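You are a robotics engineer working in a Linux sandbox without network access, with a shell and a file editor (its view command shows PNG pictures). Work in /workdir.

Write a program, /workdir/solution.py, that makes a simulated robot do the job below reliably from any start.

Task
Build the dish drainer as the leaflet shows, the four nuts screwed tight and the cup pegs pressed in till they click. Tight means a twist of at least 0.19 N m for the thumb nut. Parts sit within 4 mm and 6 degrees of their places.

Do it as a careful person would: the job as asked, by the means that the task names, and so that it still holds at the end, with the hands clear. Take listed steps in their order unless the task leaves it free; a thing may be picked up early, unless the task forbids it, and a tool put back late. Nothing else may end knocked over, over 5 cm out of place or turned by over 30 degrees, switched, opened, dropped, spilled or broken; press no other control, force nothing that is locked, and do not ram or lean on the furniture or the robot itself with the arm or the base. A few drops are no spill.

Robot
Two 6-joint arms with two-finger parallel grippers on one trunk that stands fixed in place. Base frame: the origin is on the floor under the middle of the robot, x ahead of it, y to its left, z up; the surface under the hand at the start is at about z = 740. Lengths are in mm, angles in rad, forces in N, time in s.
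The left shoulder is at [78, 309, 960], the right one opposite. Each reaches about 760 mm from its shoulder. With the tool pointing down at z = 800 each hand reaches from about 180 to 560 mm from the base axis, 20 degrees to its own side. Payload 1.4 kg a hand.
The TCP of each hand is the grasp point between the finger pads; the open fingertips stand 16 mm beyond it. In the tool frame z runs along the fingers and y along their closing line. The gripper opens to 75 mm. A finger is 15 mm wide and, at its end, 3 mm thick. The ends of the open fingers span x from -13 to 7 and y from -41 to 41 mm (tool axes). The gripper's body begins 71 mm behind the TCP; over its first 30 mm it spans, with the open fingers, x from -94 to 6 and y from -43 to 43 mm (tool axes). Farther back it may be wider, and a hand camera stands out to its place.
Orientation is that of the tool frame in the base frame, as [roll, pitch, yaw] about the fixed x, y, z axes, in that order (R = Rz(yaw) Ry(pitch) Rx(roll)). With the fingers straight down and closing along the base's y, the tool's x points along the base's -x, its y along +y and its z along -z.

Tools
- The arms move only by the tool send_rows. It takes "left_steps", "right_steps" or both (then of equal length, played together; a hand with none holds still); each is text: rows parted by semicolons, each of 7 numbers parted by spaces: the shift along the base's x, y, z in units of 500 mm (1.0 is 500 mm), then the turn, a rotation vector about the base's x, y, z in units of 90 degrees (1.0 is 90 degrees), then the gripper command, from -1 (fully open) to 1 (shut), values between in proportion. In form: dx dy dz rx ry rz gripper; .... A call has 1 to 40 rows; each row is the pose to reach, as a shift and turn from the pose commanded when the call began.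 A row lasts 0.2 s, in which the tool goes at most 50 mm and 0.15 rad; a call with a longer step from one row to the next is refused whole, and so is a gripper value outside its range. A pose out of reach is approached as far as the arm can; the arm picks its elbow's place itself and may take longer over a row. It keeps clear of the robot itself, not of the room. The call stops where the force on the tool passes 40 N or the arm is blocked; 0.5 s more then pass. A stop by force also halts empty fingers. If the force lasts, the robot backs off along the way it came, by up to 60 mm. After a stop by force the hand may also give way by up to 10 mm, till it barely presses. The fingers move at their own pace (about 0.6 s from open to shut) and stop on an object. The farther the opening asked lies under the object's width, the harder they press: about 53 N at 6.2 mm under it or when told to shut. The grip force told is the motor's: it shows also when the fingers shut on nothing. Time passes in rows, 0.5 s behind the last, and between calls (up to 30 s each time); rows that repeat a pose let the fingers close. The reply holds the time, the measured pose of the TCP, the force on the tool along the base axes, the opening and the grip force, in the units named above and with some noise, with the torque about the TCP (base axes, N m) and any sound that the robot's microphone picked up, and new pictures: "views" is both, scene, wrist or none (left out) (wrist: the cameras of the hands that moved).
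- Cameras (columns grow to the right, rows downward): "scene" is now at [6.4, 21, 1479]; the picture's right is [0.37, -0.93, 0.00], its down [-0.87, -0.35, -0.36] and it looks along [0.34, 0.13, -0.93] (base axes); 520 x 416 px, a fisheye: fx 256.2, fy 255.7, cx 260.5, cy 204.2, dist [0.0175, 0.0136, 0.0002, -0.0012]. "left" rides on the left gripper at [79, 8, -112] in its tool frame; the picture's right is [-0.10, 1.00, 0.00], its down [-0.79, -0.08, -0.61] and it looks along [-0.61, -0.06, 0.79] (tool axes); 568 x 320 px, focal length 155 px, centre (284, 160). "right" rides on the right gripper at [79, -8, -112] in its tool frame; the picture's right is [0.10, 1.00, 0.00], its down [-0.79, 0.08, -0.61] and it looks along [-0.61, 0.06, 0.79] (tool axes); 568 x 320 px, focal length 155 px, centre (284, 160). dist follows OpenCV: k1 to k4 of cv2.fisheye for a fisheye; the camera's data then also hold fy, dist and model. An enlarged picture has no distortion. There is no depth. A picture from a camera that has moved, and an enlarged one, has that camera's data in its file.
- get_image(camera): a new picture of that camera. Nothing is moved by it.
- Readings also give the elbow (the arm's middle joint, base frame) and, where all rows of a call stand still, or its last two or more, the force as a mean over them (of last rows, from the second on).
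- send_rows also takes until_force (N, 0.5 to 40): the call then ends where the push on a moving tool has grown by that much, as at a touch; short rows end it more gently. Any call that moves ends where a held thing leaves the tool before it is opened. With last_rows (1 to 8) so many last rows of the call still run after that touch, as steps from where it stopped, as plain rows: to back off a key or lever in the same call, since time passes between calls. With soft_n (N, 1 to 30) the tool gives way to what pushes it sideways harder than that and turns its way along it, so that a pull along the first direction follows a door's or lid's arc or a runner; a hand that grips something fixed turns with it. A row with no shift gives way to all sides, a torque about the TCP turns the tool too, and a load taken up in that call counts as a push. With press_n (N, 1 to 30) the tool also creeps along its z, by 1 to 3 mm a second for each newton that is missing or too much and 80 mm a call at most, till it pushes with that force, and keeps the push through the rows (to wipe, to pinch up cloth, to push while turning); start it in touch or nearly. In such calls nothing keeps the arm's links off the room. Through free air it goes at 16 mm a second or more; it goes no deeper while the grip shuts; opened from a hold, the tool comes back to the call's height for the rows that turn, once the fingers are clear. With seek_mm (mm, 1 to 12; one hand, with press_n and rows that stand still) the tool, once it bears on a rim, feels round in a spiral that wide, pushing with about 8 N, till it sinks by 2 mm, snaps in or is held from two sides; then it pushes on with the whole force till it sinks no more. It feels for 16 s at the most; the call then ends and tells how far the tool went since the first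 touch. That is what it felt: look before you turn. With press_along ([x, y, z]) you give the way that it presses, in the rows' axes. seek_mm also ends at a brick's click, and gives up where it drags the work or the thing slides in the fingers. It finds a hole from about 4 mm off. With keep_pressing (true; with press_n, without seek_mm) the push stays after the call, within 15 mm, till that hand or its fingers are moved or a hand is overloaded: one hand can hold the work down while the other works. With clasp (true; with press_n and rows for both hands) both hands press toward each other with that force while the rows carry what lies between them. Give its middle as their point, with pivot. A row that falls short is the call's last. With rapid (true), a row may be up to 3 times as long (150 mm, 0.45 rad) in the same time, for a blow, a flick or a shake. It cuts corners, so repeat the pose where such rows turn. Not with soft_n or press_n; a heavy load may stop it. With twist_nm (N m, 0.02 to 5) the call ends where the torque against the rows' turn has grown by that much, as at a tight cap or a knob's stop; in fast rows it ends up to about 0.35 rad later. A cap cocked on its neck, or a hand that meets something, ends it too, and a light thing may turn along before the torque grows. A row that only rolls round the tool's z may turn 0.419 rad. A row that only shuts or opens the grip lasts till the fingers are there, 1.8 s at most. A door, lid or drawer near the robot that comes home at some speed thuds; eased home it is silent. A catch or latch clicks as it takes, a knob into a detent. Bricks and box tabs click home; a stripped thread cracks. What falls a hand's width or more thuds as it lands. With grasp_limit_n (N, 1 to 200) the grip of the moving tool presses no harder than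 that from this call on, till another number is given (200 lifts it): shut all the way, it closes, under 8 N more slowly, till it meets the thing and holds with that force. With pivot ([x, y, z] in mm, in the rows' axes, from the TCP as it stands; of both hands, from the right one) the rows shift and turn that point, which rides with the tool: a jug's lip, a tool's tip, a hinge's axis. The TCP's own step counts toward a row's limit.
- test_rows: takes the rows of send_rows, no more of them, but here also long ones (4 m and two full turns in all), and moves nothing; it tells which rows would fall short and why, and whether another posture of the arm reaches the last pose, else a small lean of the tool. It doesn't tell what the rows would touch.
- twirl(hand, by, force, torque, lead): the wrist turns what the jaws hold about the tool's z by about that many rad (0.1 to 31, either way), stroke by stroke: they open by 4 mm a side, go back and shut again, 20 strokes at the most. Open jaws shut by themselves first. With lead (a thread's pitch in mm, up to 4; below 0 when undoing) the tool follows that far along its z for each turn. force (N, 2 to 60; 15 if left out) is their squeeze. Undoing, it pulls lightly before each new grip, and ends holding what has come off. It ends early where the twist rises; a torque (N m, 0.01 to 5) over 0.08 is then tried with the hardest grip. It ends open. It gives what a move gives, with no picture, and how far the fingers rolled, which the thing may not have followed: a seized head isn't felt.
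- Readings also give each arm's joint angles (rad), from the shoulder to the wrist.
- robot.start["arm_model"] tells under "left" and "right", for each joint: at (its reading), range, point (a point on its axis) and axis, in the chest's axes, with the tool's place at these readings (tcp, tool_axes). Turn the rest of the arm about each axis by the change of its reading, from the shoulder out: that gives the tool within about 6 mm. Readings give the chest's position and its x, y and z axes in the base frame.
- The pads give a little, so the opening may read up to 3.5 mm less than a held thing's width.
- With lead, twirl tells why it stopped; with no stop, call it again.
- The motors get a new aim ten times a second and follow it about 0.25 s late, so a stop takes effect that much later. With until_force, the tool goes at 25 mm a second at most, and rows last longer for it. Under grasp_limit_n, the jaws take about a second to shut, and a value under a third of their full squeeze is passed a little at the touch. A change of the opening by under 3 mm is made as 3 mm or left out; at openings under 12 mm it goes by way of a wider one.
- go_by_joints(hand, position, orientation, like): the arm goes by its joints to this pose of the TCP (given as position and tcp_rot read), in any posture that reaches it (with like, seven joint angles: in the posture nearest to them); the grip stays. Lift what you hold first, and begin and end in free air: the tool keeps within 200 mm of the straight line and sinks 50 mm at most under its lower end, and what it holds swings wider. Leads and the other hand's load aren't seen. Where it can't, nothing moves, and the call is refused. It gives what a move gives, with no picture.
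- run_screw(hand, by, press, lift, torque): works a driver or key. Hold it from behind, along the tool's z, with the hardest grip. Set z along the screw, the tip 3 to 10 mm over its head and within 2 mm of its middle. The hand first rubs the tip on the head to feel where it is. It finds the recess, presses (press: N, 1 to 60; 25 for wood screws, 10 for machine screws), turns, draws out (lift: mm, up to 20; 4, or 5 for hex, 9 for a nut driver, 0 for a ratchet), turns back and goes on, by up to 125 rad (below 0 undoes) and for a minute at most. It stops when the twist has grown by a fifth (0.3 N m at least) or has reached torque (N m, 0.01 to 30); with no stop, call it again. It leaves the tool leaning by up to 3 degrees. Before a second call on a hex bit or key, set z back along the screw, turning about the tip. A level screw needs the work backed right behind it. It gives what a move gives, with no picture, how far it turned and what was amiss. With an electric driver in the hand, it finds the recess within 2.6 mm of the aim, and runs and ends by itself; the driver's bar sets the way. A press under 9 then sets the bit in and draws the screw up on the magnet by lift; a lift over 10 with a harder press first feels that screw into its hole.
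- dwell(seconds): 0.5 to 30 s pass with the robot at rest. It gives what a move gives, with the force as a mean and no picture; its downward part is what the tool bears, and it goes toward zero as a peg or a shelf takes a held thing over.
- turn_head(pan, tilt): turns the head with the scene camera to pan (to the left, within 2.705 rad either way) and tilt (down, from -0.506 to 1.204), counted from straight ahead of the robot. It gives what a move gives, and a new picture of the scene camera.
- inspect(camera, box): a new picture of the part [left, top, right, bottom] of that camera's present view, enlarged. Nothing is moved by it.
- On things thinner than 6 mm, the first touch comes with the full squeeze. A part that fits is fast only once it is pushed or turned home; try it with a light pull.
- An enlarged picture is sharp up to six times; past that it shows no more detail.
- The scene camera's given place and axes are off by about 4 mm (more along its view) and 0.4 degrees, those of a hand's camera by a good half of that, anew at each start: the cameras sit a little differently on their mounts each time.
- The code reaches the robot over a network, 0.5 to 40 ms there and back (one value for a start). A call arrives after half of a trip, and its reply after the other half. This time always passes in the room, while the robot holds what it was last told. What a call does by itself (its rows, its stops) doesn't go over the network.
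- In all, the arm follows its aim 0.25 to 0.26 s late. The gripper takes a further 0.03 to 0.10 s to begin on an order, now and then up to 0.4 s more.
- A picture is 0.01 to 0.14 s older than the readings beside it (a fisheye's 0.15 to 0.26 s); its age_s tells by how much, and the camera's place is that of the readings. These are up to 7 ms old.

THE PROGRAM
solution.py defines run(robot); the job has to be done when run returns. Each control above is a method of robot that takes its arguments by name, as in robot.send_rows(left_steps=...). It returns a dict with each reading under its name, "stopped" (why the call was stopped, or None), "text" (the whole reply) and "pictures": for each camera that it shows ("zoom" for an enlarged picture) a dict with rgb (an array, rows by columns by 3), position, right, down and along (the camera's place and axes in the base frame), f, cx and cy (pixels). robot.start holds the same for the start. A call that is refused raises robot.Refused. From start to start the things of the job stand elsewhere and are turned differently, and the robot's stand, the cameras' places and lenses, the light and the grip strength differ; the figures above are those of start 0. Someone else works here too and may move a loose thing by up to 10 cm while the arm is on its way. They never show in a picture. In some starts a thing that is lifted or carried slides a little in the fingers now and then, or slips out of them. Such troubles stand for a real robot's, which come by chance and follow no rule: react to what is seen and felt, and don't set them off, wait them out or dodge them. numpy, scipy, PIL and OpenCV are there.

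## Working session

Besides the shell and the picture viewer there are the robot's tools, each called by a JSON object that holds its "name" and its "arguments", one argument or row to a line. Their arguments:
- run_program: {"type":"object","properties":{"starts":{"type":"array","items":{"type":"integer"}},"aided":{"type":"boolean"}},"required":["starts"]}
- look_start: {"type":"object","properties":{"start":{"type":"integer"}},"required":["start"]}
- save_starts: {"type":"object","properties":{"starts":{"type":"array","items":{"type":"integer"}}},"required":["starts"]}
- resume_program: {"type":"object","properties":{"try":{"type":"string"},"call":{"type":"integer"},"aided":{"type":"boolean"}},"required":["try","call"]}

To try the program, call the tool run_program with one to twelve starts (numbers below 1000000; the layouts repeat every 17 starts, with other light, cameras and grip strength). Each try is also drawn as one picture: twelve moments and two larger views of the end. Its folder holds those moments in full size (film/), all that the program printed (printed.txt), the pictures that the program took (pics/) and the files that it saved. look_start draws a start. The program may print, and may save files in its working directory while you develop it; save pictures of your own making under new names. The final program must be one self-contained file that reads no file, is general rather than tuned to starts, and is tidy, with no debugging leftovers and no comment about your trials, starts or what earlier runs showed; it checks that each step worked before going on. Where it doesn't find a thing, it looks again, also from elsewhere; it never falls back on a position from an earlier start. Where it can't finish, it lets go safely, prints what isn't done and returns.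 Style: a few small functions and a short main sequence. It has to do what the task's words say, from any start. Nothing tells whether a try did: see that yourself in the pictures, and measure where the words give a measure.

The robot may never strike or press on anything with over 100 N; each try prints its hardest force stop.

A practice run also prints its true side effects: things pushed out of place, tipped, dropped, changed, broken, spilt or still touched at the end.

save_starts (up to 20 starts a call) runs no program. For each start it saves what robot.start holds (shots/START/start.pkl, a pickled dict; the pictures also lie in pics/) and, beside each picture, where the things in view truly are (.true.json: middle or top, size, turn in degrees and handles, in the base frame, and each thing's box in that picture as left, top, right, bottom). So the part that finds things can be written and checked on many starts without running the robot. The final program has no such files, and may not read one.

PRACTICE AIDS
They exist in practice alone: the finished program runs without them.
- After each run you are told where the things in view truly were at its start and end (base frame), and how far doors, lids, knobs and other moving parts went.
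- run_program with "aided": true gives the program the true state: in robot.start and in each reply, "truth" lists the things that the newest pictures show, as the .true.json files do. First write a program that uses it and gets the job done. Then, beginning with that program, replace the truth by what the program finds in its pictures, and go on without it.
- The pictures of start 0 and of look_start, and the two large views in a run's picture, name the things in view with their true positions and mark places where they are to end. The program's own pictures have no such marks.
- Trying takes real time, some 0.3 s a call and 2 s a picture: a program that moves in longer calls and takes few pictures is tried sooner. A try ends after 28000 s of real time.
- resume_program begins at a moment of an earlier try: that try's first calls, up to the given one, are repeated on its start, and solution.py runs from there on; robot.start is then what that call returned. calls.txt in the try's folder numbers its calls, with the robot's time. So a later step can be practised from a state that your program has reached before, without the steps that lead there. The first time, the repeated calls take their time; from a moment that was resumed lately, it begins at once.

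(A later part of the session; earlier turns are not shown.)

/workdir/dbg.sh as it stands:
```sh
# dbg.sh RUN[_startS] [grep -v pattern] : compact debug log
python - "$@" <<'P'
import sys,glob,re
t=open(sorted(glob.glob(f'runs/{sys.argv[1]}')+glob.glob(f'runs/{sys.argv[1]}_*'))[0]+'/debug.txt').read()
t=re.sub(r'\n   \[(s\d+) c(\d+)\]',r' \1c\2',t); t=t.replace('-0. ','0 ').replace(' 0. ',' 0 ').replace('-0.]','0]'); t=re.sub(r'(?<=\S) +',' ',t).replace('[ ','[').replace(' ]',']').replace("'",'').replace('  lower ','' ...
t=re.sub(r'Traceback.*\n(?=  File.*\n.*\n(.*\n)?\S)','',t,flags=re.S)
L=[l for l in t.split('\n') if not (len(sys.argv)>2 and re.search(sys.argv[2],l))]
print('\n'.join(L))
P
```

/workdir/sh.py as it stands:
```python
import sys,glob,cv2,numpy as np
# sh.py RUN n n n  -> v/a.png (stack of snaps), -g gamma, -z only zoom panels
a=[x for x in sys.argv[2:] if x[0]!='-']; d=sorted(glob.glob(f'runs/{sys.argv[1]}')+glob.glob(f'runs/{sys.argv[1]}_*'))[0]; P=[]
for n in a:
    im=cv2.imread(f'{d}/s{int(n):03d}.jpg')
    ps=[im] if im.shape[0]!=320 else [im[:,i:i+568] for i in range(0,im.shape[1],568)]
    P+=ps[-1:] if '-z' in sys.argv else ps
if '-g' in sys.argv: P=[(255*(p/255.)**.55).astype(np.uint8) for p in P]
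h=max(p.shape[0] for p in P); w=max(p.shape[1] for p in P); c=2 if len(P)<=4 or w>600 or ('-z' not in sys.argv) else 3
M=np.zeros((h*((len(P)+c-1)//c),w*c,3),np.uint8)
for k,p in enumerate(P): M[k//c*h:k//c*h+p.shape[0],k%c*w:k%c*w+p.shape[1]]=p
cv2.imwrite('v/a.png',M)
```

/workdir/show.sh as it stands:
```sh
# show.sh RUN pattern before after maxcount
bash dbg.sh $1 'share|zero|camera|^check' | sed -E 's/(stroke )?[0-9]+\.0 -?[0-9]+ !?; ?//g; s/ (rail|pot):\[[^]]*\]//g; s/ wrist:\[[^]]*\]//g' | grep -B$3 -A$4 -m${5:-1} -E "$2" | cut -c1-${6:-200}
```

View /workdir/runs/053_start93/film.png

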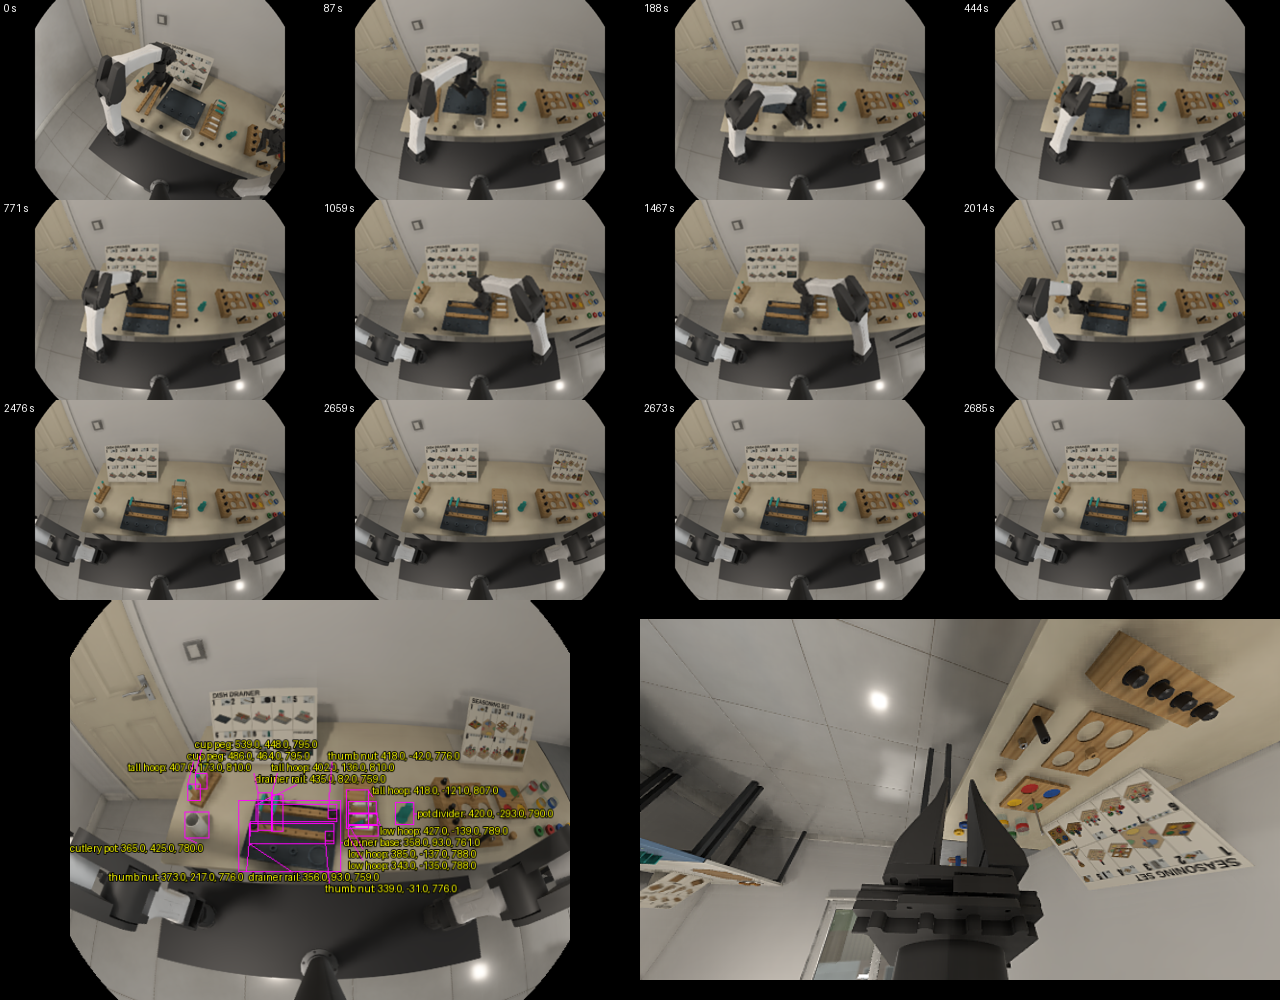

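```bash
cd /workdir && grep -l "left the tool\|is not in the" runs/0[3-5]*/debug.txt | while read f; do echo "$f: $(grep -h 'is not in the' $f | sed -E "s/SETBACK the (.*) is not in the (\w+) hand.*('take'|'give'[^]]*'(travel|insert)'[^]]*)[^]]*\] ([0-9]+)/\1 \2 \3 \5/" | cut -c1-110 | tr '\n' ';')"; done; ls -d runs/0[3-5]*/ | sed 's/_start.*//' | uniq -c | tr '\n' ' '; python sh.py 053_start93 87 95 96 102
```

```text
runs/041_start1/debug.txt: tall hoop right 'take' 1006;tall hoop right 'take' 1104;
runs/041_start3/debug.txt: SETBACK the tall hoop is not in the right hand ['<lambda>', 'get_ready', 'survey', 'park', 'move', 'go', 'slid;
runs/043_start36/debug.txt: tall hoop right 'take' 1020;tall hoop right 'take' 1228;
runs/043_start38/debug.txt: tall hoop right 'take' 1111;
runs/043_start39/debug.txt: tall hoop right 'give', 'travel', 'move', 'swing', 'glide', '_logged', 'send' 1295;
runs/043_start50/debug.txt: nut right 'take' 831;nut right 'take' 870;
runs/046_start1/debug.txt: RESULT low hoop depth 5 lean 22 N 14 FAILED the low hoop is not in the right hand;
runs/046_start13/debug.txt: 
runs/046_start2/debug.txt: 
runs/046_start4/debug.txt: 
runs/052_start56/debug.txt: tall hoop right 'take' 1004;
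runs/052_start66/debug.txt: tall hoop right 'take' 1317;
runs/053_start93/debug.txt: pot left 'give', 'travel', 'move', 'go', 'slide', 'glide', '_logged', 'send' 123;tall hoop left 'give', 'travel', 'move', 'go', 'slide', 'glide', '_logged', 'send' 1031;
      1 runs/030       1 runs/031       1 runs/032       1 runs/033       1 runs/034       1 runs/035       1 runs/036       1 runs/037       1 runs/038       4 runs/039       3 runs/040      12 runs/041       1 runs/042      12 runs/043       1 runs/044       1 runs/045       6 runs/046       6 runs/047       1 runs/048       1 runs/049       6 runs/050       1 runs/051      12 runs/052      12 runs/053 
```

View /workdir/v/a.png

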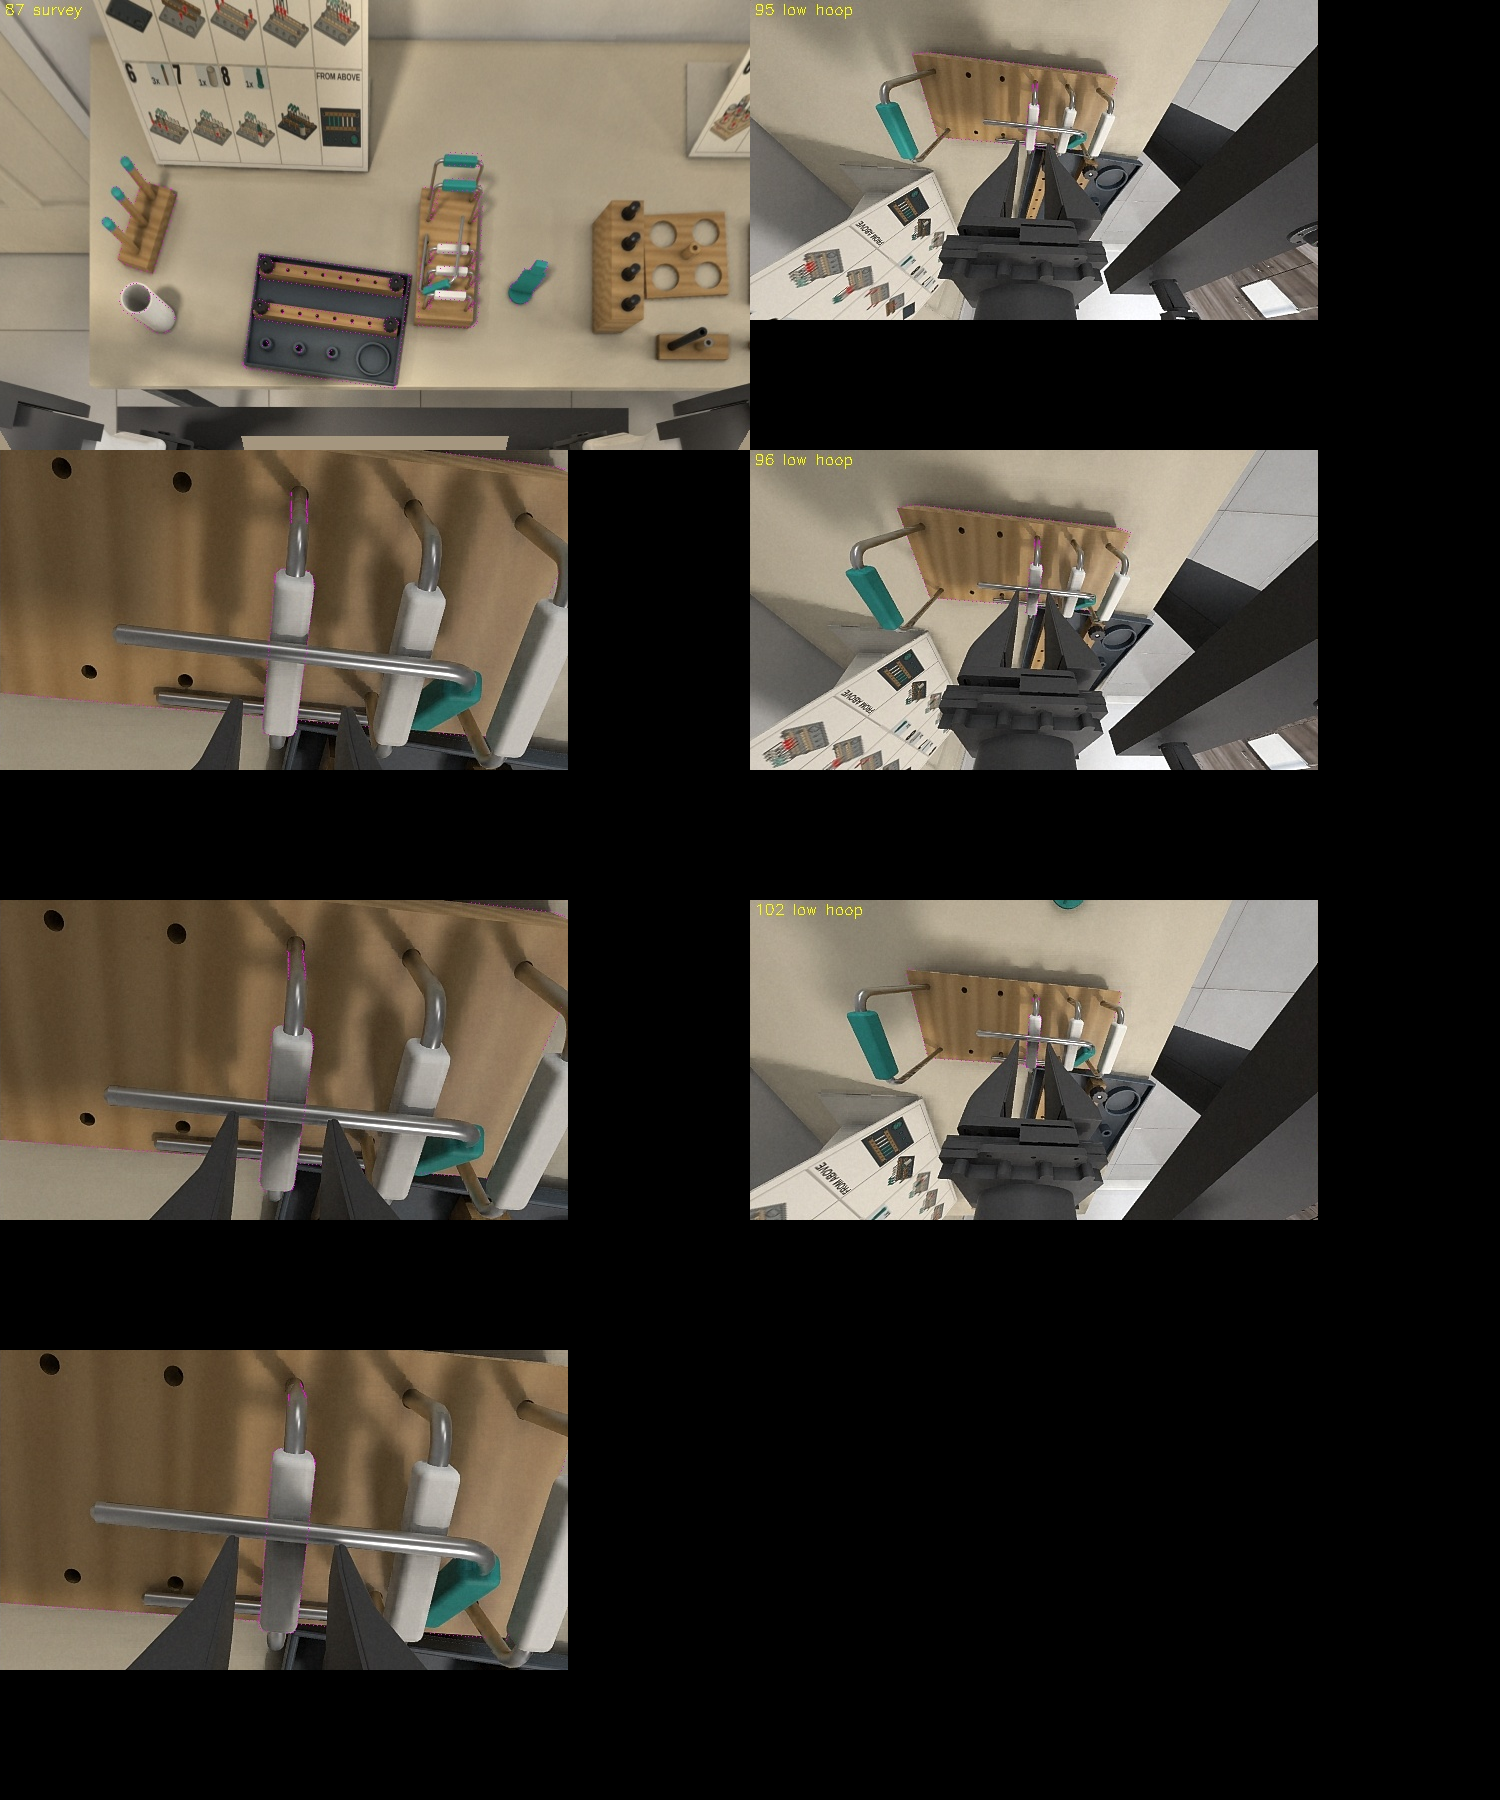

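```bash
cd /workdir && cat jl.py; python jl.py 053_start93 1022 1033; python jl.py 053_start93 117 124; echo; python jl.py 052_start56 997 1005; python jl.py 052_start66 1310 1318; sed -n '1029,1032p' runs/053_start93/calls.txt | cut -c1-900
```

```text
import pickle,sys,glob,numpy as np
np.set_printoptions(precision=1,suppress=True,linewidth=200)
exec(open('src/a_geom.py').read())
a,b=map(int,sys.argv[2:4])
for c,n,f,st,qa,q,F,T,o,h in pickle.load(open(glob.glob(f'runs/{sys.argv[1]}*/jlog.pkl')[0],'rb')):
    if a<=c<=b:
        A=chain(n,qa)[2] if not np.isnan(qa).any() else np.eye(4); R=chain(n,q)[2]
        print(c,n[0],'/'.join(s for s in st[-5:-1] if s not in('glide','slide')),R[:3,3],'off',A[:3,3]-R[:3,3],((qa-q)*1e3).round().astype(int),'F',F,o)
1023 l come_down/settle [ 491.4 -136.6  877.1] off [0.6 1.  1.2] [ -1 -11  18 -13   3  -5] F [ 5.4 -3.8 -0.7] 25.9
1024 l take/approach/come_down/settle [ 491.5 -135.5  877.3] off [1.  0.8 2. ] [ -1 -10  12 -10   3  -6] F [ 5.6 -4.4 -0.3] 25.9
1025 l take/approach/come_down/settle [ 491.6 -135.5  877.3] off [1.4 0.7 2.8] [-1 -9  7 -5  3 -6] F [ 1.5 -2.3 -1.6] 25.9
1026 l take/approach/come_down/settle [ 493.3 -135.9  880.9] off [0.  1.1 0. ] [-1 -4  7  0  0 -8] F [ 7.9 -5.3 -0.1] 25.9
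1027 l carry/take/close/set_opening [ 492.8 -135.6  880.5] off [0.5 0.8 0.4] [ -1  -8  15 -12   1  -6] F [-1.3 -0.1  0. ] 11.8
1028 l add_part/carry/take/close [ 492.8 -135.6  880.5] off [0.5 0.8 0.4] [ -1  -8  15 -12   1  -6] F [ 0.  -0.7  1. ] 11.8
1029 l add_part/carry/take/set_opening [ 492.3 -135.7  880.1] off [1.  0.9 0.8] [-2 -6 10 -8  1 -7] F [-7.9  4.8 -0.1] 11.1
1030 l take/go [ 491.9 -135.5  915.4] off [ 0.2 -0.   0.7] [  0  -6  11 -10  -2  -4] F [-4.5  3.5 -2.3] 11.1
1031 l move/go [ 472.6 -117.1  984.2] off [0. 0. 0.] [0 0 0 0 0 0] F [ 0.5 -1.  -1. ] 0.0
1032 l back_off/relax [ 472.6 -117.1  984.3] off [ 0.  -0.  -0.1] [0 0 1 0 0 0] F [ 0.4  0.4 -0.8] 0.0
1033 l <lambda>/get_ready/back_off/set_opening [ 472.7 -117.7  985.6] off [-0.1  0.6 -1.4] [-1 -1  5 -1  0  0] F [-3.8  2.  -1.6] 8.0
118 l come_down/settle [288.1  -3.9 822.1] off [0.4 0.2 0.2] [-2 -1  2 -2 -2  1] F [-2.3  1.8  0.9] 75.0
119 l carry/take/close/set_opening [287.9  -4.  822. ] off [0.6 0.3 0.3] [-2 -2  2 -2 -2  2] F [-0.6  0.  -0.2] 55.4
120 l slide_aside/carry/take/close [287.9  -4.  822. ] off [0.6 0.3 0.3] [-2 -2  2 -2 -2  2] F [ 0.  -0.8 -0.1] 55.4
121 l slide_aside/carry/take/set_opening [287.9  -3.9 822.1] off [0.6 0.2 0.2] [-2  0  0  0 -2  2] F [ 1.8 -2.8  0.1] 54.7
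122 l take/go [286.7  -2.9 836.3] off [ 1.1 -0.9  0.9] [ 0  1 -5  1  0  0] F [-0.1  0.3 -2. ] 54.7
123 l move/go [317.9  -0.5 882.1] off [0. 0. 0.] [0 0 0 0 0 0] F [0.4 0.3 0. ] 0.0
124 l back_off/relax [318.   -0.3 882.1] off [-0.1 -0.2  0. ] [ 1  1 -1  0  0 -1] F [-2.   0.7 -0.4] 0.0

997 r take/approach/come_down/settle [ 503.5 -201.2  869. ] off [ 0.1  0.4 -0.2] [ -1  -3   8 -11  -5  10] F [ 2.4 -0.3  0.5] 25.7
998 r take/approach/come_down/settle [ 503.9 -200.7  868.6] off [0.2 0.2 0.8] [-1 -2  2 -4 -5  7] F [-4.3  0.1 -0.8] 25.7
999 r take/approach/come_down/settle [ 505.3 -201.3  870.6] off [-1.1  0.7 -0.3] [ 0 -4 10 -8 -5  7] F [-4.1  0.5  0.1] 25.7
1000 r take/approach/come_down/settle [ 504.4 -201.1  869.4] off [-1.1  0.9  0.1] [  0  -8  16 -14  -5  10] F [ 1.8 -0.6 -0.6] 25.7
1001 r carry/take/close/set_opening [ 503.7 -200.6  869.6] off [-0.4  0.4 -0.1] [  0  -6  12 -13  -2   9] F [ 2.9 -0.2 -1. ] 11.9
1002 r add_part/carry/take/close [ 503.6 -200.6  869.6] off [-0.3  0.4 -0.1] [  0  -6  11 -13  -2   9] F [ 1.7 -1.2  0.1] 11.9
1003 r add_part/carry/take/set_opening [ 503.6 -200.9  869.5] off [-0.3  0.7  0. ] [  1  -6  10 -12  -2   8] F [ 0.8 -0.3  0.1] 11.2
1004 r take/go [ 502.1 -201.1  901.7] off [0. 0. 0.] [0 0 0 0 0 0] F [-1.1  0.8 -2.4] 0.0
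1005 l back_off/relax [ 115.9  534.  1021.9] off [ 0.7  0.8 -0.4] [-1  3 -1 -2 -6 -4] F [0.3 2.4 1.1] 31.1
1310 r take/approach/come_down/settle [ 502.  -195.4  868.1] off [ 3.2 -1.5  0.1] [ -3   8 -15   2   2  -4] F [-4.1 -0.3 -1.1] 25.8
1311 r take/approach/come_down/settle [ 502.5 -195.3  868.7] off [ 3.2 -2.  -0.6] [ -4   8 -14   0   4  -5] F [-4.1 -0.8  0.1] 25.8
1312 r take/approach/come_down/settle [ 502.7 -196.6  869.3] off [ 3.  -1.2 -1.8] [ -2  12 -15   0   4  -5] F [4.  1.1 1.6] 25.8
1313 r take/approach/come_down/settle [ 501.7 -195.4  868.1] off [ 3.9 -1.8 -1.6] [ -4  10 -12  -5   3  -5] F [-0.4 -0.2  0.6] 25.8
1314 r carry/take/close/set_opening [ 502.2 -195.2  867.2] off [ 3.4 -2.  -0.7] [ -4   7 -11  -4   3  -5] F [-0.3 -0.6  0.1] 12.0
1315 r add_part/carry/take/close [ 502.2 -195.2  867.1] off [ 3.4 -2.  -0.6] [ -4   7 -11  -3   3  -5] F [-0.7 -0.2 -0.3] 12.0
1316 r add_part/carry/take/set_opening [ 502.2 -195.2  867.1] off [ 3.4 -2.  -0.6] [ -4   7 -11  -3   3  -5] F [-0.5  0.6 -0.1] 11.1
1317 r take/go [ 498.6 -193.4  899.8] off [0. 0. 0.] [0 0 0 0 0 0] F [-0.3 -0.1 -2.2] 0.0
1318 l back_off/relax [ 115.7  533.2 1022.2] off [-0.3  1.  -1.1] [-2  5  0 -3 -3 -8] F [-0.7 -0.5 -1.7] 34.6
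1029 2295.9 s send_rows
1030 2298.2 s send_rows
1031 2300.5 s send_rows
1032 2301.4 s send_rows
```

```bash
cd /workdir; cat t3.py; python t3.py 052; python t3.py 053
```

```text
import glob,re,numpy as np,sys
for f in sorted(sum([glob.glob(f'runs/{r}*/debug.txt') for r in sys.argv[1:]],[])):
    L=open(f).read().split('\n')
    for i,l in enumerate(L):
        if l.startswith('  slide'):
            v=np.array(re.search(r'\[(.*?)\]',l)[1].split(),float)
            if np.linalg.norm(v)>3.5: print(f[5:16],re.sub(r'\s+',' ',l),'| prev',L[i-1][:12],'|',L[i+1][8:30],L[i+2].strip(),re.sub(r'\s+',' ',L[i+3])[:90])
052_start51  slide [-0. 0.1 11. ] | prev   lifted pot | 'pot': 0.95, 'base': 0 [s154 c1504]  TRUE pot held [-5.2 -1.4 -0.1] tilt 1 rel [-0.1 0.5 -0.1]
052_start51  slide [6.9 0.1 9.8] | prev   lower 80.9 | 'divider': 0.22, 'base [s164 c1579]  TRUE divider held [ -4. -2.4 -12.4] tilt 1 rel [ -0.5 -1.7 -12.4]
052_start51  slide [5.1 0.1 7.4] | prev    [s165 c15 | 'divider': 0.09, 'base [s166 c1600]  TRUE divider held [ -1.8 -2.5 -22.8] tilt 2 rel [ -0.5 0.6 -22.8]
052_start51  slide [4.5 0. 6.6] | prev SETBACK the  | 'divider': 0.11} wrist [s173 c1669]  TRUE divider held [ 0.7 1.1 -27.3] tilt 2 
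052_start51  slide [-4.6 0. -6.6] | prev SETBACK the  | 'divider': 0.13} wrist [s174 c1676]  TRUE divider held [ -2.2 3.7 -19.8] tilt 2 
052_start54  slide [ 1.9 -0. 3.5] | prev   lifted nut | 'nut': 0.82, 'base': 0 [s61 c720]  TRUE nut held [-1. -2.2 -3.3] tilt 0 rel [-4. 2.4 -3.3]
052_start54  slide [0. 0. 5.] | prev   lifted low | 'low hoop': 0.66, 'bas [s139 c1487]  TRUE low hoop held [-4.1 1.2 0.1] tilt 1 rel [-1.5 1. 0.1]
052_start54  slide [ 0. 0. -4.] | prev   lifted pot | 'pot': 0.85, 'base': 0 [s195 c1906]  TRUE pot held [-5.6 -2.4 3.1] tilt 1 rel [1.6 0.2 3.1]
052_start56  slide [ 0. 0. -5.] | prev   lifted peg | 'peg': 1.0, 'base': 0. [s141 c1458]  TRUE peg held [-145.9 -434.6 41.1] tilt 0 rel [ 440.3 -117.1 41.1]
052_start59  slide [-0. 0. -4.] | prev   lifted low | 'low hoop': 0.7, 'base [s123 c1289]  TRUE low hoop held [-3.1 5.1 3.4] tilt 1 rel [-0.4 -0.7 3.4]
052_start61  slide [-0. 0.1 -7. ] | prev   lower 23.9 | 'low hoop': 0.72, 'bas [s132 c1355]  TRUE low hoop held [-0.6 1.6 5.4] tilt 0 rel [ 0.3 -0. 5.4]
052_start61  slide [10.2 0.1 6.3] | prev   lifted pot | 'pot': 0.87, 'base': 0 [s157 c1558]  TRUE pot held [-3.4 0.8 1.9] tilt 2 rel [ 1.9 -0.1 1.9]
052_start67  slide [-0. 0. -4.] | prev   lower 22.2 | 'low hoop': 0.68, 'bas [s122 c1275]  TRUE low hoop held [-1.2 -4.6 2.4] tilt 1 rel [-0.2 -0.8 2.4]
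052_start78  slide [ 4.2 -0. 2.7] | prev   lifted pot | 'pot': 0.86, 'base': 0 [s159 c1540]  TRUE pot held [-1.9 -0.4 -0.1] tilt 0 rel [-2.9 1.1 -0.1]
053_start88  slide [ 2.3 -0. 3.3] 0.25 0.48 | prev   lifted nut | 'nut': 0.54, 'base': 0 [s83 c909]  TRUE nut held [ 8.3 7. -4.3] tilt 1 rel [-7.4 -3.3 -4.3]
053_start96  slide [ 1. -0.1 5.9] 0.76 0.99 | prev   lower 22.1 | 'tall hoop': 0.84, 'ba [s114 c1237]  TRUE tall hoop held [ 4.3 -1.9 0.7] tilt 1 rel [-0.5 -0.7 0.7]
053_start98  slide [-1.2 0. 6.9] 0.53 0.92 | prev   lifted pot | 'pot': 0.96, 'base': 0 [s146 c1464]  TRUE pot held [-8.9 -3.1 -0.1] tilt 0 rel [-0.5 0.3 -0.1]
053_start99  slide [ 4.1 -0. 2.9] 0.13 0.93 | prev   lifted nut | 'nut': 0.97, 'base': 0 [s78 c883]  TRUE nut held [ 0.1 -1.8 -1.6] tilt 1 rel [ 0.7 0.7 -1.6]
```

```bash
cd /workdir && grep -h RESULT runs/04[4-9]*/debug.txt runs/05[01]*/debug.txt | cut -c1-170 | head -70
```

```text
RESULT low hoop depth 5 lean 22 N 14 FAILED the low hoop is not in the right hand
RESULT low hoop depth 5 lean 14 N 8 open 14.2 11.8 11.0 F -2.4 [-1.6  0.  37.5] (12, array([-1.3,  2.6,  5. ]))
RESULT low hoop depth 13 lean 22 N 8 open 15.4 11.5 11.0 F -1.0 [-1.3  0.3 36.8] (21, array([-8.1,  2.9, 10. ]))
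RESULT low hoop depth 5 lean 22 N 14 open 15.6 11.2 10.9 F -0.1 [-1.1  0.2 37.3] (18, array([-3.5,  4.4,  8.8]))
RESULT low hoop depth 13 lean 14 N 8 open 13.9 11.5 11.1 F -3.0 [-0.4 -0.3 37.4] (13, array([-0. ,  1.4,  7.8]))
RESULT low hoop depth 13 lean 22 N 14 open 15.1 11.5 11.1 F -2.6 [-1.7  1.3 36.6] (20, array([-3.3,  4.1,  9. ]))
RESULT low hoop depth 16 lean 20 N 200 open 14.2 13.9 13.9 F -11.0 [-24.6   1.6  26.5] (3, array([3.4, 0.2, 1.7]))
RESULT low hoop depth 7 lean 20 N 8 FAILED the hoop holder is not where it was
RESULT low hoop depth 7 lean 20 N 20 FAILED the hoop holder is not where it was
RESULT tall hoop depth 7 lean 20 N 200 FAILED the hoop holder is not where it was
RESULT tall hoop depth 16 lean 20 N 8 FAILED the hoop holder is not where it was
RESULT tall hoop depth 16 lean 20 N 20 FAILED the hoop holder is not where it was
RESULT low hoop depth 16 lean 20 N 200 open 14.2 14.2 14.2 F -9.0 [-21.8  -1.7  27.7] (3, array([12.1,  1.5,  1.7]))
RESULT low hoop depth 7 lean 20 N 8 FAILED the hoop holder is not where it was
RESULT low hoop depth 7 lean 20 N 20 FAILED the hoop holder is not where it was
RESULT tall hoop depth 7 lean 20 N 200 FAILED the hoop holder is not where it was
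RESULT tall hoop depth 16 lean 20 N 8 FAILED the hoop holder is not where it was
RESULT tall hoop depth 16 lean 20 N 20 FAILED the hoop holder is not where it was
RESULT low hoop depth 16 lean 20 N 20 open 14.5 11.5 11.3 F -1.3 [-1.4  0.1 37.9] (20, array([-5. ,  2.7, -1.6]))
RESULT low hoop depth 16 lean 20 N 200 open 14.3 12.9 12.9 F -9.4 [-15.9  -2.2  29.4] (5, array([2.1, 1.3, 3.1]))
RESULT low hoop depth 7 lean 20 N 8 FAILED the hoop holder is not where it was
RESULT tall hoop depth 7 lean 20 N 20 FAILED the hoop holder is not where it was
RESULT tall hoop depth 7 lean 20 N 200 FAILED the hoop holder is not where it was
RESULT tall hoop depth 16 lean 20 N 8 FAILED the hoop holder is not where it was
RESULT low hoop depth 16 lean 20 N 200 open 14.3 13.9 13.9 F -11.3 [-21.2  -1.9  26.3] (3, array([8.5, 4.4, 2.3]))
RESULT low hoop depth 7 lean 20 N 8 FAILED the hoop holder is not where it was
RESULT low hoop depth 7 lean 20 N 20 FAILED the hoop holder is not where it was
RESULT tall hoop depth 7 lean 20 N 200 FAILED the hoop holder is not where it was
RESULT tall hoop depth 16 lean 20 N 8 FAILED the hoop holder is not where it was
RESULT tall hoop depth 16 lean 20 N 20 FAILED the hoop holder is not where it was
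RESULT low hoop depth 16 lean 20 N 200 open 14.2 14.4 14.4 F -9.4 [-16.5  -1.4  29.2] (4, array([14.1,  2.4,  1.5]))
RESULT low hoop depth 7 lean 20 N 8 FAILED the hoop holder is not where it was
RESULT low hoop depth 7 lean 20 N 20 FAILED the hoop holder is not where it was
RESULT tall hoop depth 7 lean 20 N 200 FAILED the hoop holder is not where it was
RESULT tall hoop depth 16 lean 20 N 8 FAILED the hoop holder is not where it was
RESULT tall hoop depth 16 lean 20 N 20 FAILED the hoop holder is not where it was
RESULT low hoop depth 7 lean 20 N 20 open 15.1 11.5 11.1 F -2.0 [-4.4  0.2 35.9] (20, array([-2.1,  5. ,  2.2]))
RESULT low hoop depth 7 lean 20 N 200 open 14.5 13.9 13.9 F -10.7 [-20.4   0.7  25.6] (1, array([8.9, 6.2, 2.4]))
RESULT low hoop depth 16 lean 20 N 8 FAILED the hoop holder is not where it was
RESULT tall hoop depth 16 lean 20 N 20 FAILED the hoop holder is not where it was
RESULT tall hoop depth 16 lean 20 N 200 FAILED the hoop holder is not where it was
RESULT tall hoop depth 7 lean 20 N 8 FAILED the hoop holder is not where it was
```

```bash
cd /workdir && bash show.sh 053_start94 "SETBACK the nut is not where" 14 8 1 220; python jl.py 053_start94 810 824; echo; bash dbg.sh 053_start94 'share|zero|camera|^check|look|slide' | sed -n '/^plan rail/,/SETBACK the rail/p' | cut -c1-230 | head -60
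```

```text
CHECKPOINT nut2s 719
strokes 1.1538461538461537 [0 84. -72.]
  look {nut: 0.75, base: 0.86, rail: 0.98} base:[1.1 -0.2 0 0 0 -4.4] nut:[0.6 0 -0.2 -0.3 13.8 -0.3] s79c725
  TRUE nut stand [3. 8.3 -0.2] tilt 0 rel [0.1 0.1 -0.2]
  look {nut: 0.79, base: 0.85, rail: 1.0} base:[0.7 -0.7 0 0 0 -1.7] nut:[0.2 0.2 0 -0.2 4.9 -0.2] s80c732
  TRUE nut stand [2.6 7.3 -0.2] tilt 0 rel [0.3 0.3 -0.2]
  there nut [-1.5 0.8 -0.4] [0.1 -1.2 -0.5 1.6 6.3 -7.8]
look {nut: 0.72, base: 0.96, rail: 0.98} base:[-0.4 0 0 0 0 -9.1] nut:[0.3 -0.2 -0.1 -0.5 10.1 -0.3] s81c813
  TRUE nut stand [2.5 6.4 -0.3] tilt 0 rel [1.2 0.2 -0.3]
  turns 6.08 base [-0.4 2. 0 0 0 -9.1]
CHECKPOINT nut2 814
plan nut 0.3153893172322361 left [191.7 -48.5 740.] [-125. -2. 35.]
  look {nut: 0.0} nut:[0. 0 0. 0 0. 0.] s82c819
  TRUE nut stand [10.7 1.5 0] tilt 0 
SETBACK the nut is not where it was [<lambda>, build, do_step, add_part, carry, take, approach, g, look_at] 819
SHORT : row 5 (row 5: the arm would meet the robots body; short by 7.0 mm and 0.0 rad) 821
SETBACK the left arm falls short of [175. -65. 824.] [<lambda>, get_ready, back_off, go, slide, glide, _logged, send] 821
SHORT : row 3 (row 3: the arm would meet the robots body; short by 8.0 mm and 0.0 rad) 823
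SETBACK the left arm falls short of [175. -64. 840.] [<lambda>, get_ready, back_off, go, slide, glide, _logged, send] 823
SHORT : row 3 (row 3: the arm would meet the robots body; short by 7.0 mm and 0.0 rad) 825
SETBACK the left arm falls short of [175. -64. 842.] [<lambda>, get_ready, back_off, go, slide, glide, _logged, send] 825
SHORT : row 3 (row 3: the arm would meet the robots body; short by 7.0 mm and 0.0 rad) 827
SETBACK the left arm falls short of [175. -64. 845.] [<lambda>, get_ready, back_off, go, slide, glide, _logged, send] 827
810 l do_step/screw/sweep [445.5 165.  787.4] off [0. 0. 0.] [0 0 0 0 0 0] F [-1.3  0.1  0.7] 24.8
811 l build/do_step/screw/set_opening [445.6 165.2 787.4] off [-0.1 -0.2  0. ] [1 0 0 0 0 1] F [-0.4 -0.1  0.2] 34.8
812 l screw/g/look_at/view [445.6 165.2 787.4] off [-0.1 -0.2  0. ] [1 0 0 0 0 1] F [ 0.3  1.5 -0.9] 34.8
814 l screw/go [444.8 165.7 808.2] off [ 0.5 -0.4  1.2] [ 1 -1 -3  4  0  2] F [ 0.6 -1.1 -2.8] 34.8
815 l move/go [443.7 166.1 826.6] off [ 0.8 -0.3  1.6] [ 0  0 -8  7  0  0] F [ 0.2  0.6 -2.2] 34.8
816 l travel/move/swing [217.4 -66.  805.8] off [-0.9 -0.3 -0.2] [ 1  2 -2  2 -5 -4] F [ 0.5 -0.1  0.5] 37.8
817 l move/go [175.3 -66.  784.3] off [0.4 0.  1.3] [-1 -6  5 -4  0 -1] F [ 4.2 -4.4 -1.8] 37.8
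818 l approach/g/look_at/view [175.2 -65.5 784.5] off [ 0.5 -0.5  1.1] [-1 -5  4 -5 -1 -3] F [ 0.5 -2.4 -0.4] 37.8
820 l back_off/relax [174.9 -65.6 784.3] off [0.3 0.1 0.2] [-1 -1  0  0  0  1] F [ 0.6 -1.3 -0.3] 37.8
821 l back_off/go [174.8 -64.8 799.7] off [0. 0. 0.] [0 0 0 0 0 0] F [ 0.4 -0.1 -2.5] 37.8
822 l back_off/relax [174.8 -64.9 799.7] off [0.  0.1 0. ] [0 0 1 0 0 0] F [ 1.4  0.6 -2. ] 37.8
823 l back_off/go [174.9 -64.9 801.6] off [0. 0. 0.] [0 0 0 0 0 0] F [ 0.1 -0.3 -1.9] 37.8
824 l back_off/relax [174.9 -64.9 801.7] off [ 0.   0.  -0.1] [0 0 0 0 0 0] F [ 0.4 -0.6 -2.4] 37.8

plan rail 0.0 left [369.5 255. 740.] [0 78. 8.8]
  TRUE rail stand [24.4 -56.5 0] tilt 0 
  TRUE rail stand [24.4 -56.8 0] tilt 0 
  there rail [-2.8 0.1 0.7] [0.4 -0.1 0.8 -2.3 1.6 -5.8]
  lifted rail 23.3 [-0.6 -0.4 -2.9] 1.6
  TRUE rail held [6.9 -95.8 0.6] tilt 1 rel [101.3 -0.2 0.6]
  miss [4. 3.2 10.8 4.2 -17.6 0.8]
  TRUE rail held [7. -95.8 0] tilt 1 rel [101.6 0.1 0]
  miss [2.3 1.4 -0.8 -1.9 -9.7 0.7]
  TRUE rail held [7. -96.1 -1.4] tilt 1 rel [101.6 0.2 -1.4]
  miss [-0.8 -0.5 -0.2 2.1 3.6 1.1]
32.1 0 -1.2; lower 29.4 0 0.5; lower 25.7 0 -0.7; lower 22.4 0 2.3; lower 19.5 0 1.4; lower 16.8 0 2.2; lower 15.0 0 2.2; lower 12.4 0 1.9; lower 10.5 0 3.6; lower 9.8 1 4.2; lower 7.2 0 -0.8; lower 3.5 0 2.0; lower 3.0 1 4.9;
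  TRUE rail held [6.7 -96. -6.5] tilt 4 rel [100.4 0.2 -6.5]
  seated 0 0 [-7.5 -0.7 3.7 -1.4 56.3 7.4]
  TRUE rail held [6.7 -96.5 -5.4] tilt 4 rel [101.6 0.1 -5.4]
  miss [-5.2 0.3 0.8 2.1 42.2 3.1]
  TRUE rail held [6.6 -95.7 -0.2] tilt 1 rel [101.1 -0.1 -0.2]
  miss [2.8 0.2 0 -4.8 -11.8 -2.2]
  TRUE rail held [7. -96. -2.1] tilt 1 rel [101.2 0.4 -2.1]
  miss [-1.2 -1.3 -1.9 -0.3 5.2 -0.9]
  TRUE rail held [7. -95.5 -1.4] tilt 1 rel [101.3 0.5 -1.4]
  miss [1. 0.8 0.8 0.1 -6.8 -1.]
32.5 0 -1.2; lower 29.1 0 -1.0; lower 26.2 0 2.5; lower 23.9 0 3.6; lower 19.9 0 2.1; lower 14.7 0 0.6; lower 11.9 0 3.7; lower 10.5 0 4.5; lower 6.2 0 -0.1; lower 2.8 0 2.2; lower 2.4 1 3.7;
  TRUE rail held [7.4 -95.6 -6.7] tilt 4 rel [100.7 1.2 -6.7]
  seated 0 0 [-7.3 0.4 3.5 5.1 60. 8.1]
  TRUE rail held [7. -96.5 -5.4] tilt 3 rel [101.7 0.6 -5.4]
  miss [-4. 0.8 0.8 6.8 39.7 6.1]
  TRUE rail held [5.7 -96.4 0.1] tilt 0 rel [101.9 -0.7 0.1]
  miss [2.5 0.5 0.3 0.9 -9.3 -6.]
  TRUE rail held [7.1 -96.4 -1.6] tilt 1 rel [101.9 0.8 -1.6]
  miss [0.5 0 -0.4 -3.2 -0.9 7.4]
31.0 0 -1.5; lower 29.2 0 0.7; lower 25.7 0 -0.5; lower 22.5 0 0.6; lower 18.6 0 1.5; lower 15.4 0 2.9; lower 14.7 1 3.7; lower 11.2 0 -2.8; lower 8.1 0 0.3; lower 4.0 0 1.7; lower 3.7 1 2.7; lower 2.9 2 3.3;
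  TRUE rail held [6.2 -95.1 -4.3] tilt 3 rel [100.3 -0.2 -4.3]
  seated 0 0 [-7.5 0.1 2.9 6.8 40.5 6.4]
  TRUE rail held [6.8 -95.9 -2.8] tilt 2 rel [101.3 0.3 -2.8]
  miss [-6.9 0.7 0.4 2.6 30.3 2.1]
  TRUE rail held [6.4 -95.4 0.3] tilt 0 rel [100.8 -0.1 0.3]
  miss [1.9 0.3 -0.5 -3.3 -2.6 -5.3]
  TRUE rail held [7.2 -95.9 -0.1] tilt 0 rel [101.3 0.8 -0.1]
  miss [0.5 0.3 0.1 -0.3 -5.3 5.6]
32.1 0 -2.0; lower 29.4 0 1.7; lower 27.6 0 3.0; lower 26.0 0 5.0; lower 25.2 1 6.3; lower 24.5 2 1.7; lower 23.8 3 2.5; lower 19.8 0 0.3; lower 15.0 0 0.3; lower 12.5 0 3.1; lower 11.4 1 4.8; lower 6.8 0 -1.8; lower 1.8 0 1.2; lo
  TRUE rail held [6.2 -95.8 -5.2] tilt 3 rel [100.5 0.2 -5.2]
  seated 0 2.5 [-7.3 -0.6 2. 2.3 49.2 1.4]
  TRUE rail held [5.8 -96.1 -4.4] tilt 2 rel [101.1 -0.4 -4.4]
  miss [-2.1 -0.3 0.8 5.4 34.8 -2.7]
  TRUE rail held [6.9 -95.9 0.4] tilt 0 rel [101.2 0.7 0.4]
  miss [2.5 -0.3 -0.4 -2.6 -9.3 -1.]
  TRUE rail held [6.8 -95. -0.7] tilt 0 rel [100.6 0.6 -0.7]
  miss [0.8 0.7 1.5 0.5 -5.9 2.3]
32.2 0 -0.4; lower 26.7 0 -1.2; lower 21.0 0 1.1; lower 16.7 0 1.4; lower 11.0 0 0.6; lower 5.9 0 1.3; lower 3.3 0 4.7; lower 3.0 1 4.4;
  TRUE rail held [6.3 -95.3 -5.1] tilt 2 rel [99.9 0.1 -5.1]
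  seated 0 -2.5 [-8.8 -0.7 3.1 5.3 39. 5.9]
  TRUE rail held [5.8 -95.4 -3.1] tilt 2 rel [100.3 -0.5 -3.1]
  miss [-11.2 -0.1 2.1 6. 20.2 -0.5]
  TRUE rail held [6. -95.1 -0.6] tilt 0 rel [100.4 -0.4 -0.6]
  miss [2.1 0.2 -0.4 -3.6 -7.4 -4.1]
  TRUE rail held [7.4 -96.3 -0.6] tilt 0 rel [101.6 1. -0.6]
  miss [0.3 -0.5 -0.4 0.4 0.9 5.7]
32.2 0 -1.7; lower 29.4 0 0.1; lower 28.1 0 2.6; lower 26.4 0 4.2; lower 25.3 1 4.1; lower 25.1 2 3.5; lower 24.8 3 2.5; lower 24.8 4 4.7; lower 24.9 5 4.7; lower 25.2 6 2.9;
  TRUE rail held [6.6 -95.5 -5.2] tilt 3 rel [101. 0.5 -5.2]
```

```bash
cd /workdir && bash dbg.sh 053_start94 'share|zero|camera|^check' | head -24 | cut -c1-200; bash show.sh 053_start94 "SETBACK the rail" 6 22 1 170; python sh.py 053_start94 1 2 3 82
```

```text
find base 0.75 [373.5 54.9 740.]
find hoop holder 0.47 [364.3 -184.9 740.]
find peg holder 0.65 [400.4 404.9 740.]
find rail 0.62 [369.5 255. 740.]
find rail 0.63 [369.2 313.5 740.]
find divider 0.91 [369. -312.3 740.]
find pot 0.58 [465.7 -369.1 740.]
find nut 0.97 [253.6 -358.4 740.]
find nut 0.94 [524.2 -68.4 740.]
find nut 0.78 [266.1 381.4 740.]
find nut 0.55 [196.5 625.7 740.] s0c15
find nut 0.48 [188.8 -47.7 740.] s1c111
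find nut 0.4 [652.6 -66.2 740.] s2c120
find nut 0.58 [248.4 -356.2 740.] s3c127
find nut 0.33 [632.8 -84.3 740.] s4c134
find nut 0.95 [191.7 -48.5 740.] s5c142
CHECKPOINT rail 142
shift [-40. -20. 0.] base inf
CHECKPOINT rail2 142
plan rail 0.0 left [369.5 255. 740.] [0 78. 8.8]
  look {rail: 0.74} wrist:[0 0 -0.2 -0.3 1.4 -1.3] rail:[-0.3 0.1 0 0 0 -19.] s6c150
  TRUE rail stand [24.4 -56.5 0] tilt 0 
  look {rail: 0.68} wrist:[0 0 -0.6 -0.7 1.4 0] rail:[0 0.3 0 0 0 -2.1] s7c153
  TRUE rail stand [24.4 -56.8 0] tilt 0 
  look {rail: 0.78} pinch:[-1.3 0 -1.1 -0.3 81.8 -2.3] s37c363
  TRUE rail held [38.9 -58.8 25.4] tilt 0 
  miss [14.3 -2.2 13.4 -8.9 3.6 -0.2]
7.5 0 -1.9; lower 2.6 0 5.9; lower 1.9 1 12.1;
  look {rail: 0.45} s38c375
  TRUE rail stand [24.6 -60. 0] tilt 0 
SETBACK the rail does not go into its place [<lambda>, build, do_step, add_part, carry, give, insert] 375
find rail 0.47 [303.5 238.3 740.] s39c390
CHECKPOINT rail 390
shift [-40. -20. 0.] base inf
CHECKPOINT rail2 390
plan rail 0.0 left [303.5 238.3 740.] [0 78. 8.8]
  look {rail: 0.97} s40c395
  TRUE rail stand [-0.5 6.7 0] tilt 0 
  look {rail: 0.87} s41c398
  TRUE rail stand [0.1 6.2 0] tilt 0 
  there rail [-0.3 0.2 1.5] [0.2 0.3 -0.6 -0.4 -4.7 -3.1]
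  lifted rail 23.6 [0.3 -0.6 -3.2] 1.0
  slide [0 0 2.] 1.00 1.00
  look {rail: 1.0, base: 0.95} pinch:[0.6 0 0.4 0.2 10.2 0.5] base:[-0.2 -0.1 0 0 0 0] s42c409
  TRUE rail held [8.2 6.7 -0.7] tilt 1 rel [-1.2 0.4 -0.7]
  miss [2.4 0.5 10.5 0.8 -2.5 6.]
  look {rail: 1.0, base: 0.98} pinch:[0.6 0 0.3 0.2 17.7 1.8] base:[-0.1 -0.1 0 0 0 1.1] s43c413
  TRUE rail held [7.6 7.2 -0.4] tilt 1 rel [-1.5 0 -0.4]
  miss [0 1. -0.2 0.2 8.5 0.7]
  look {rail: 1.0, base: 0.99} pinch:[0.6 0 0.2 0.3 13.3 1.4] base:[0 0 0 0 0 -0.8] s44c417
  TRUE rail held [7.5 7.1 0] tilt 1 rel [-1.5 -0.1 0]
  miss [-0.8 -1.1 -0.8 -1.9 -4.7 -2.2]
31.9 0 -2.6; lower 26.8 0 -1.8; lower 21.2 0 0.3; lower 17.7 0 3.7; lower 16.1 0 4.4; lower 14.5 0 4.3; lower 13.7 1 5.2; lower 10.3 0 -1.5; lower 5.1 0 0.4; lower 1.8 0 
```

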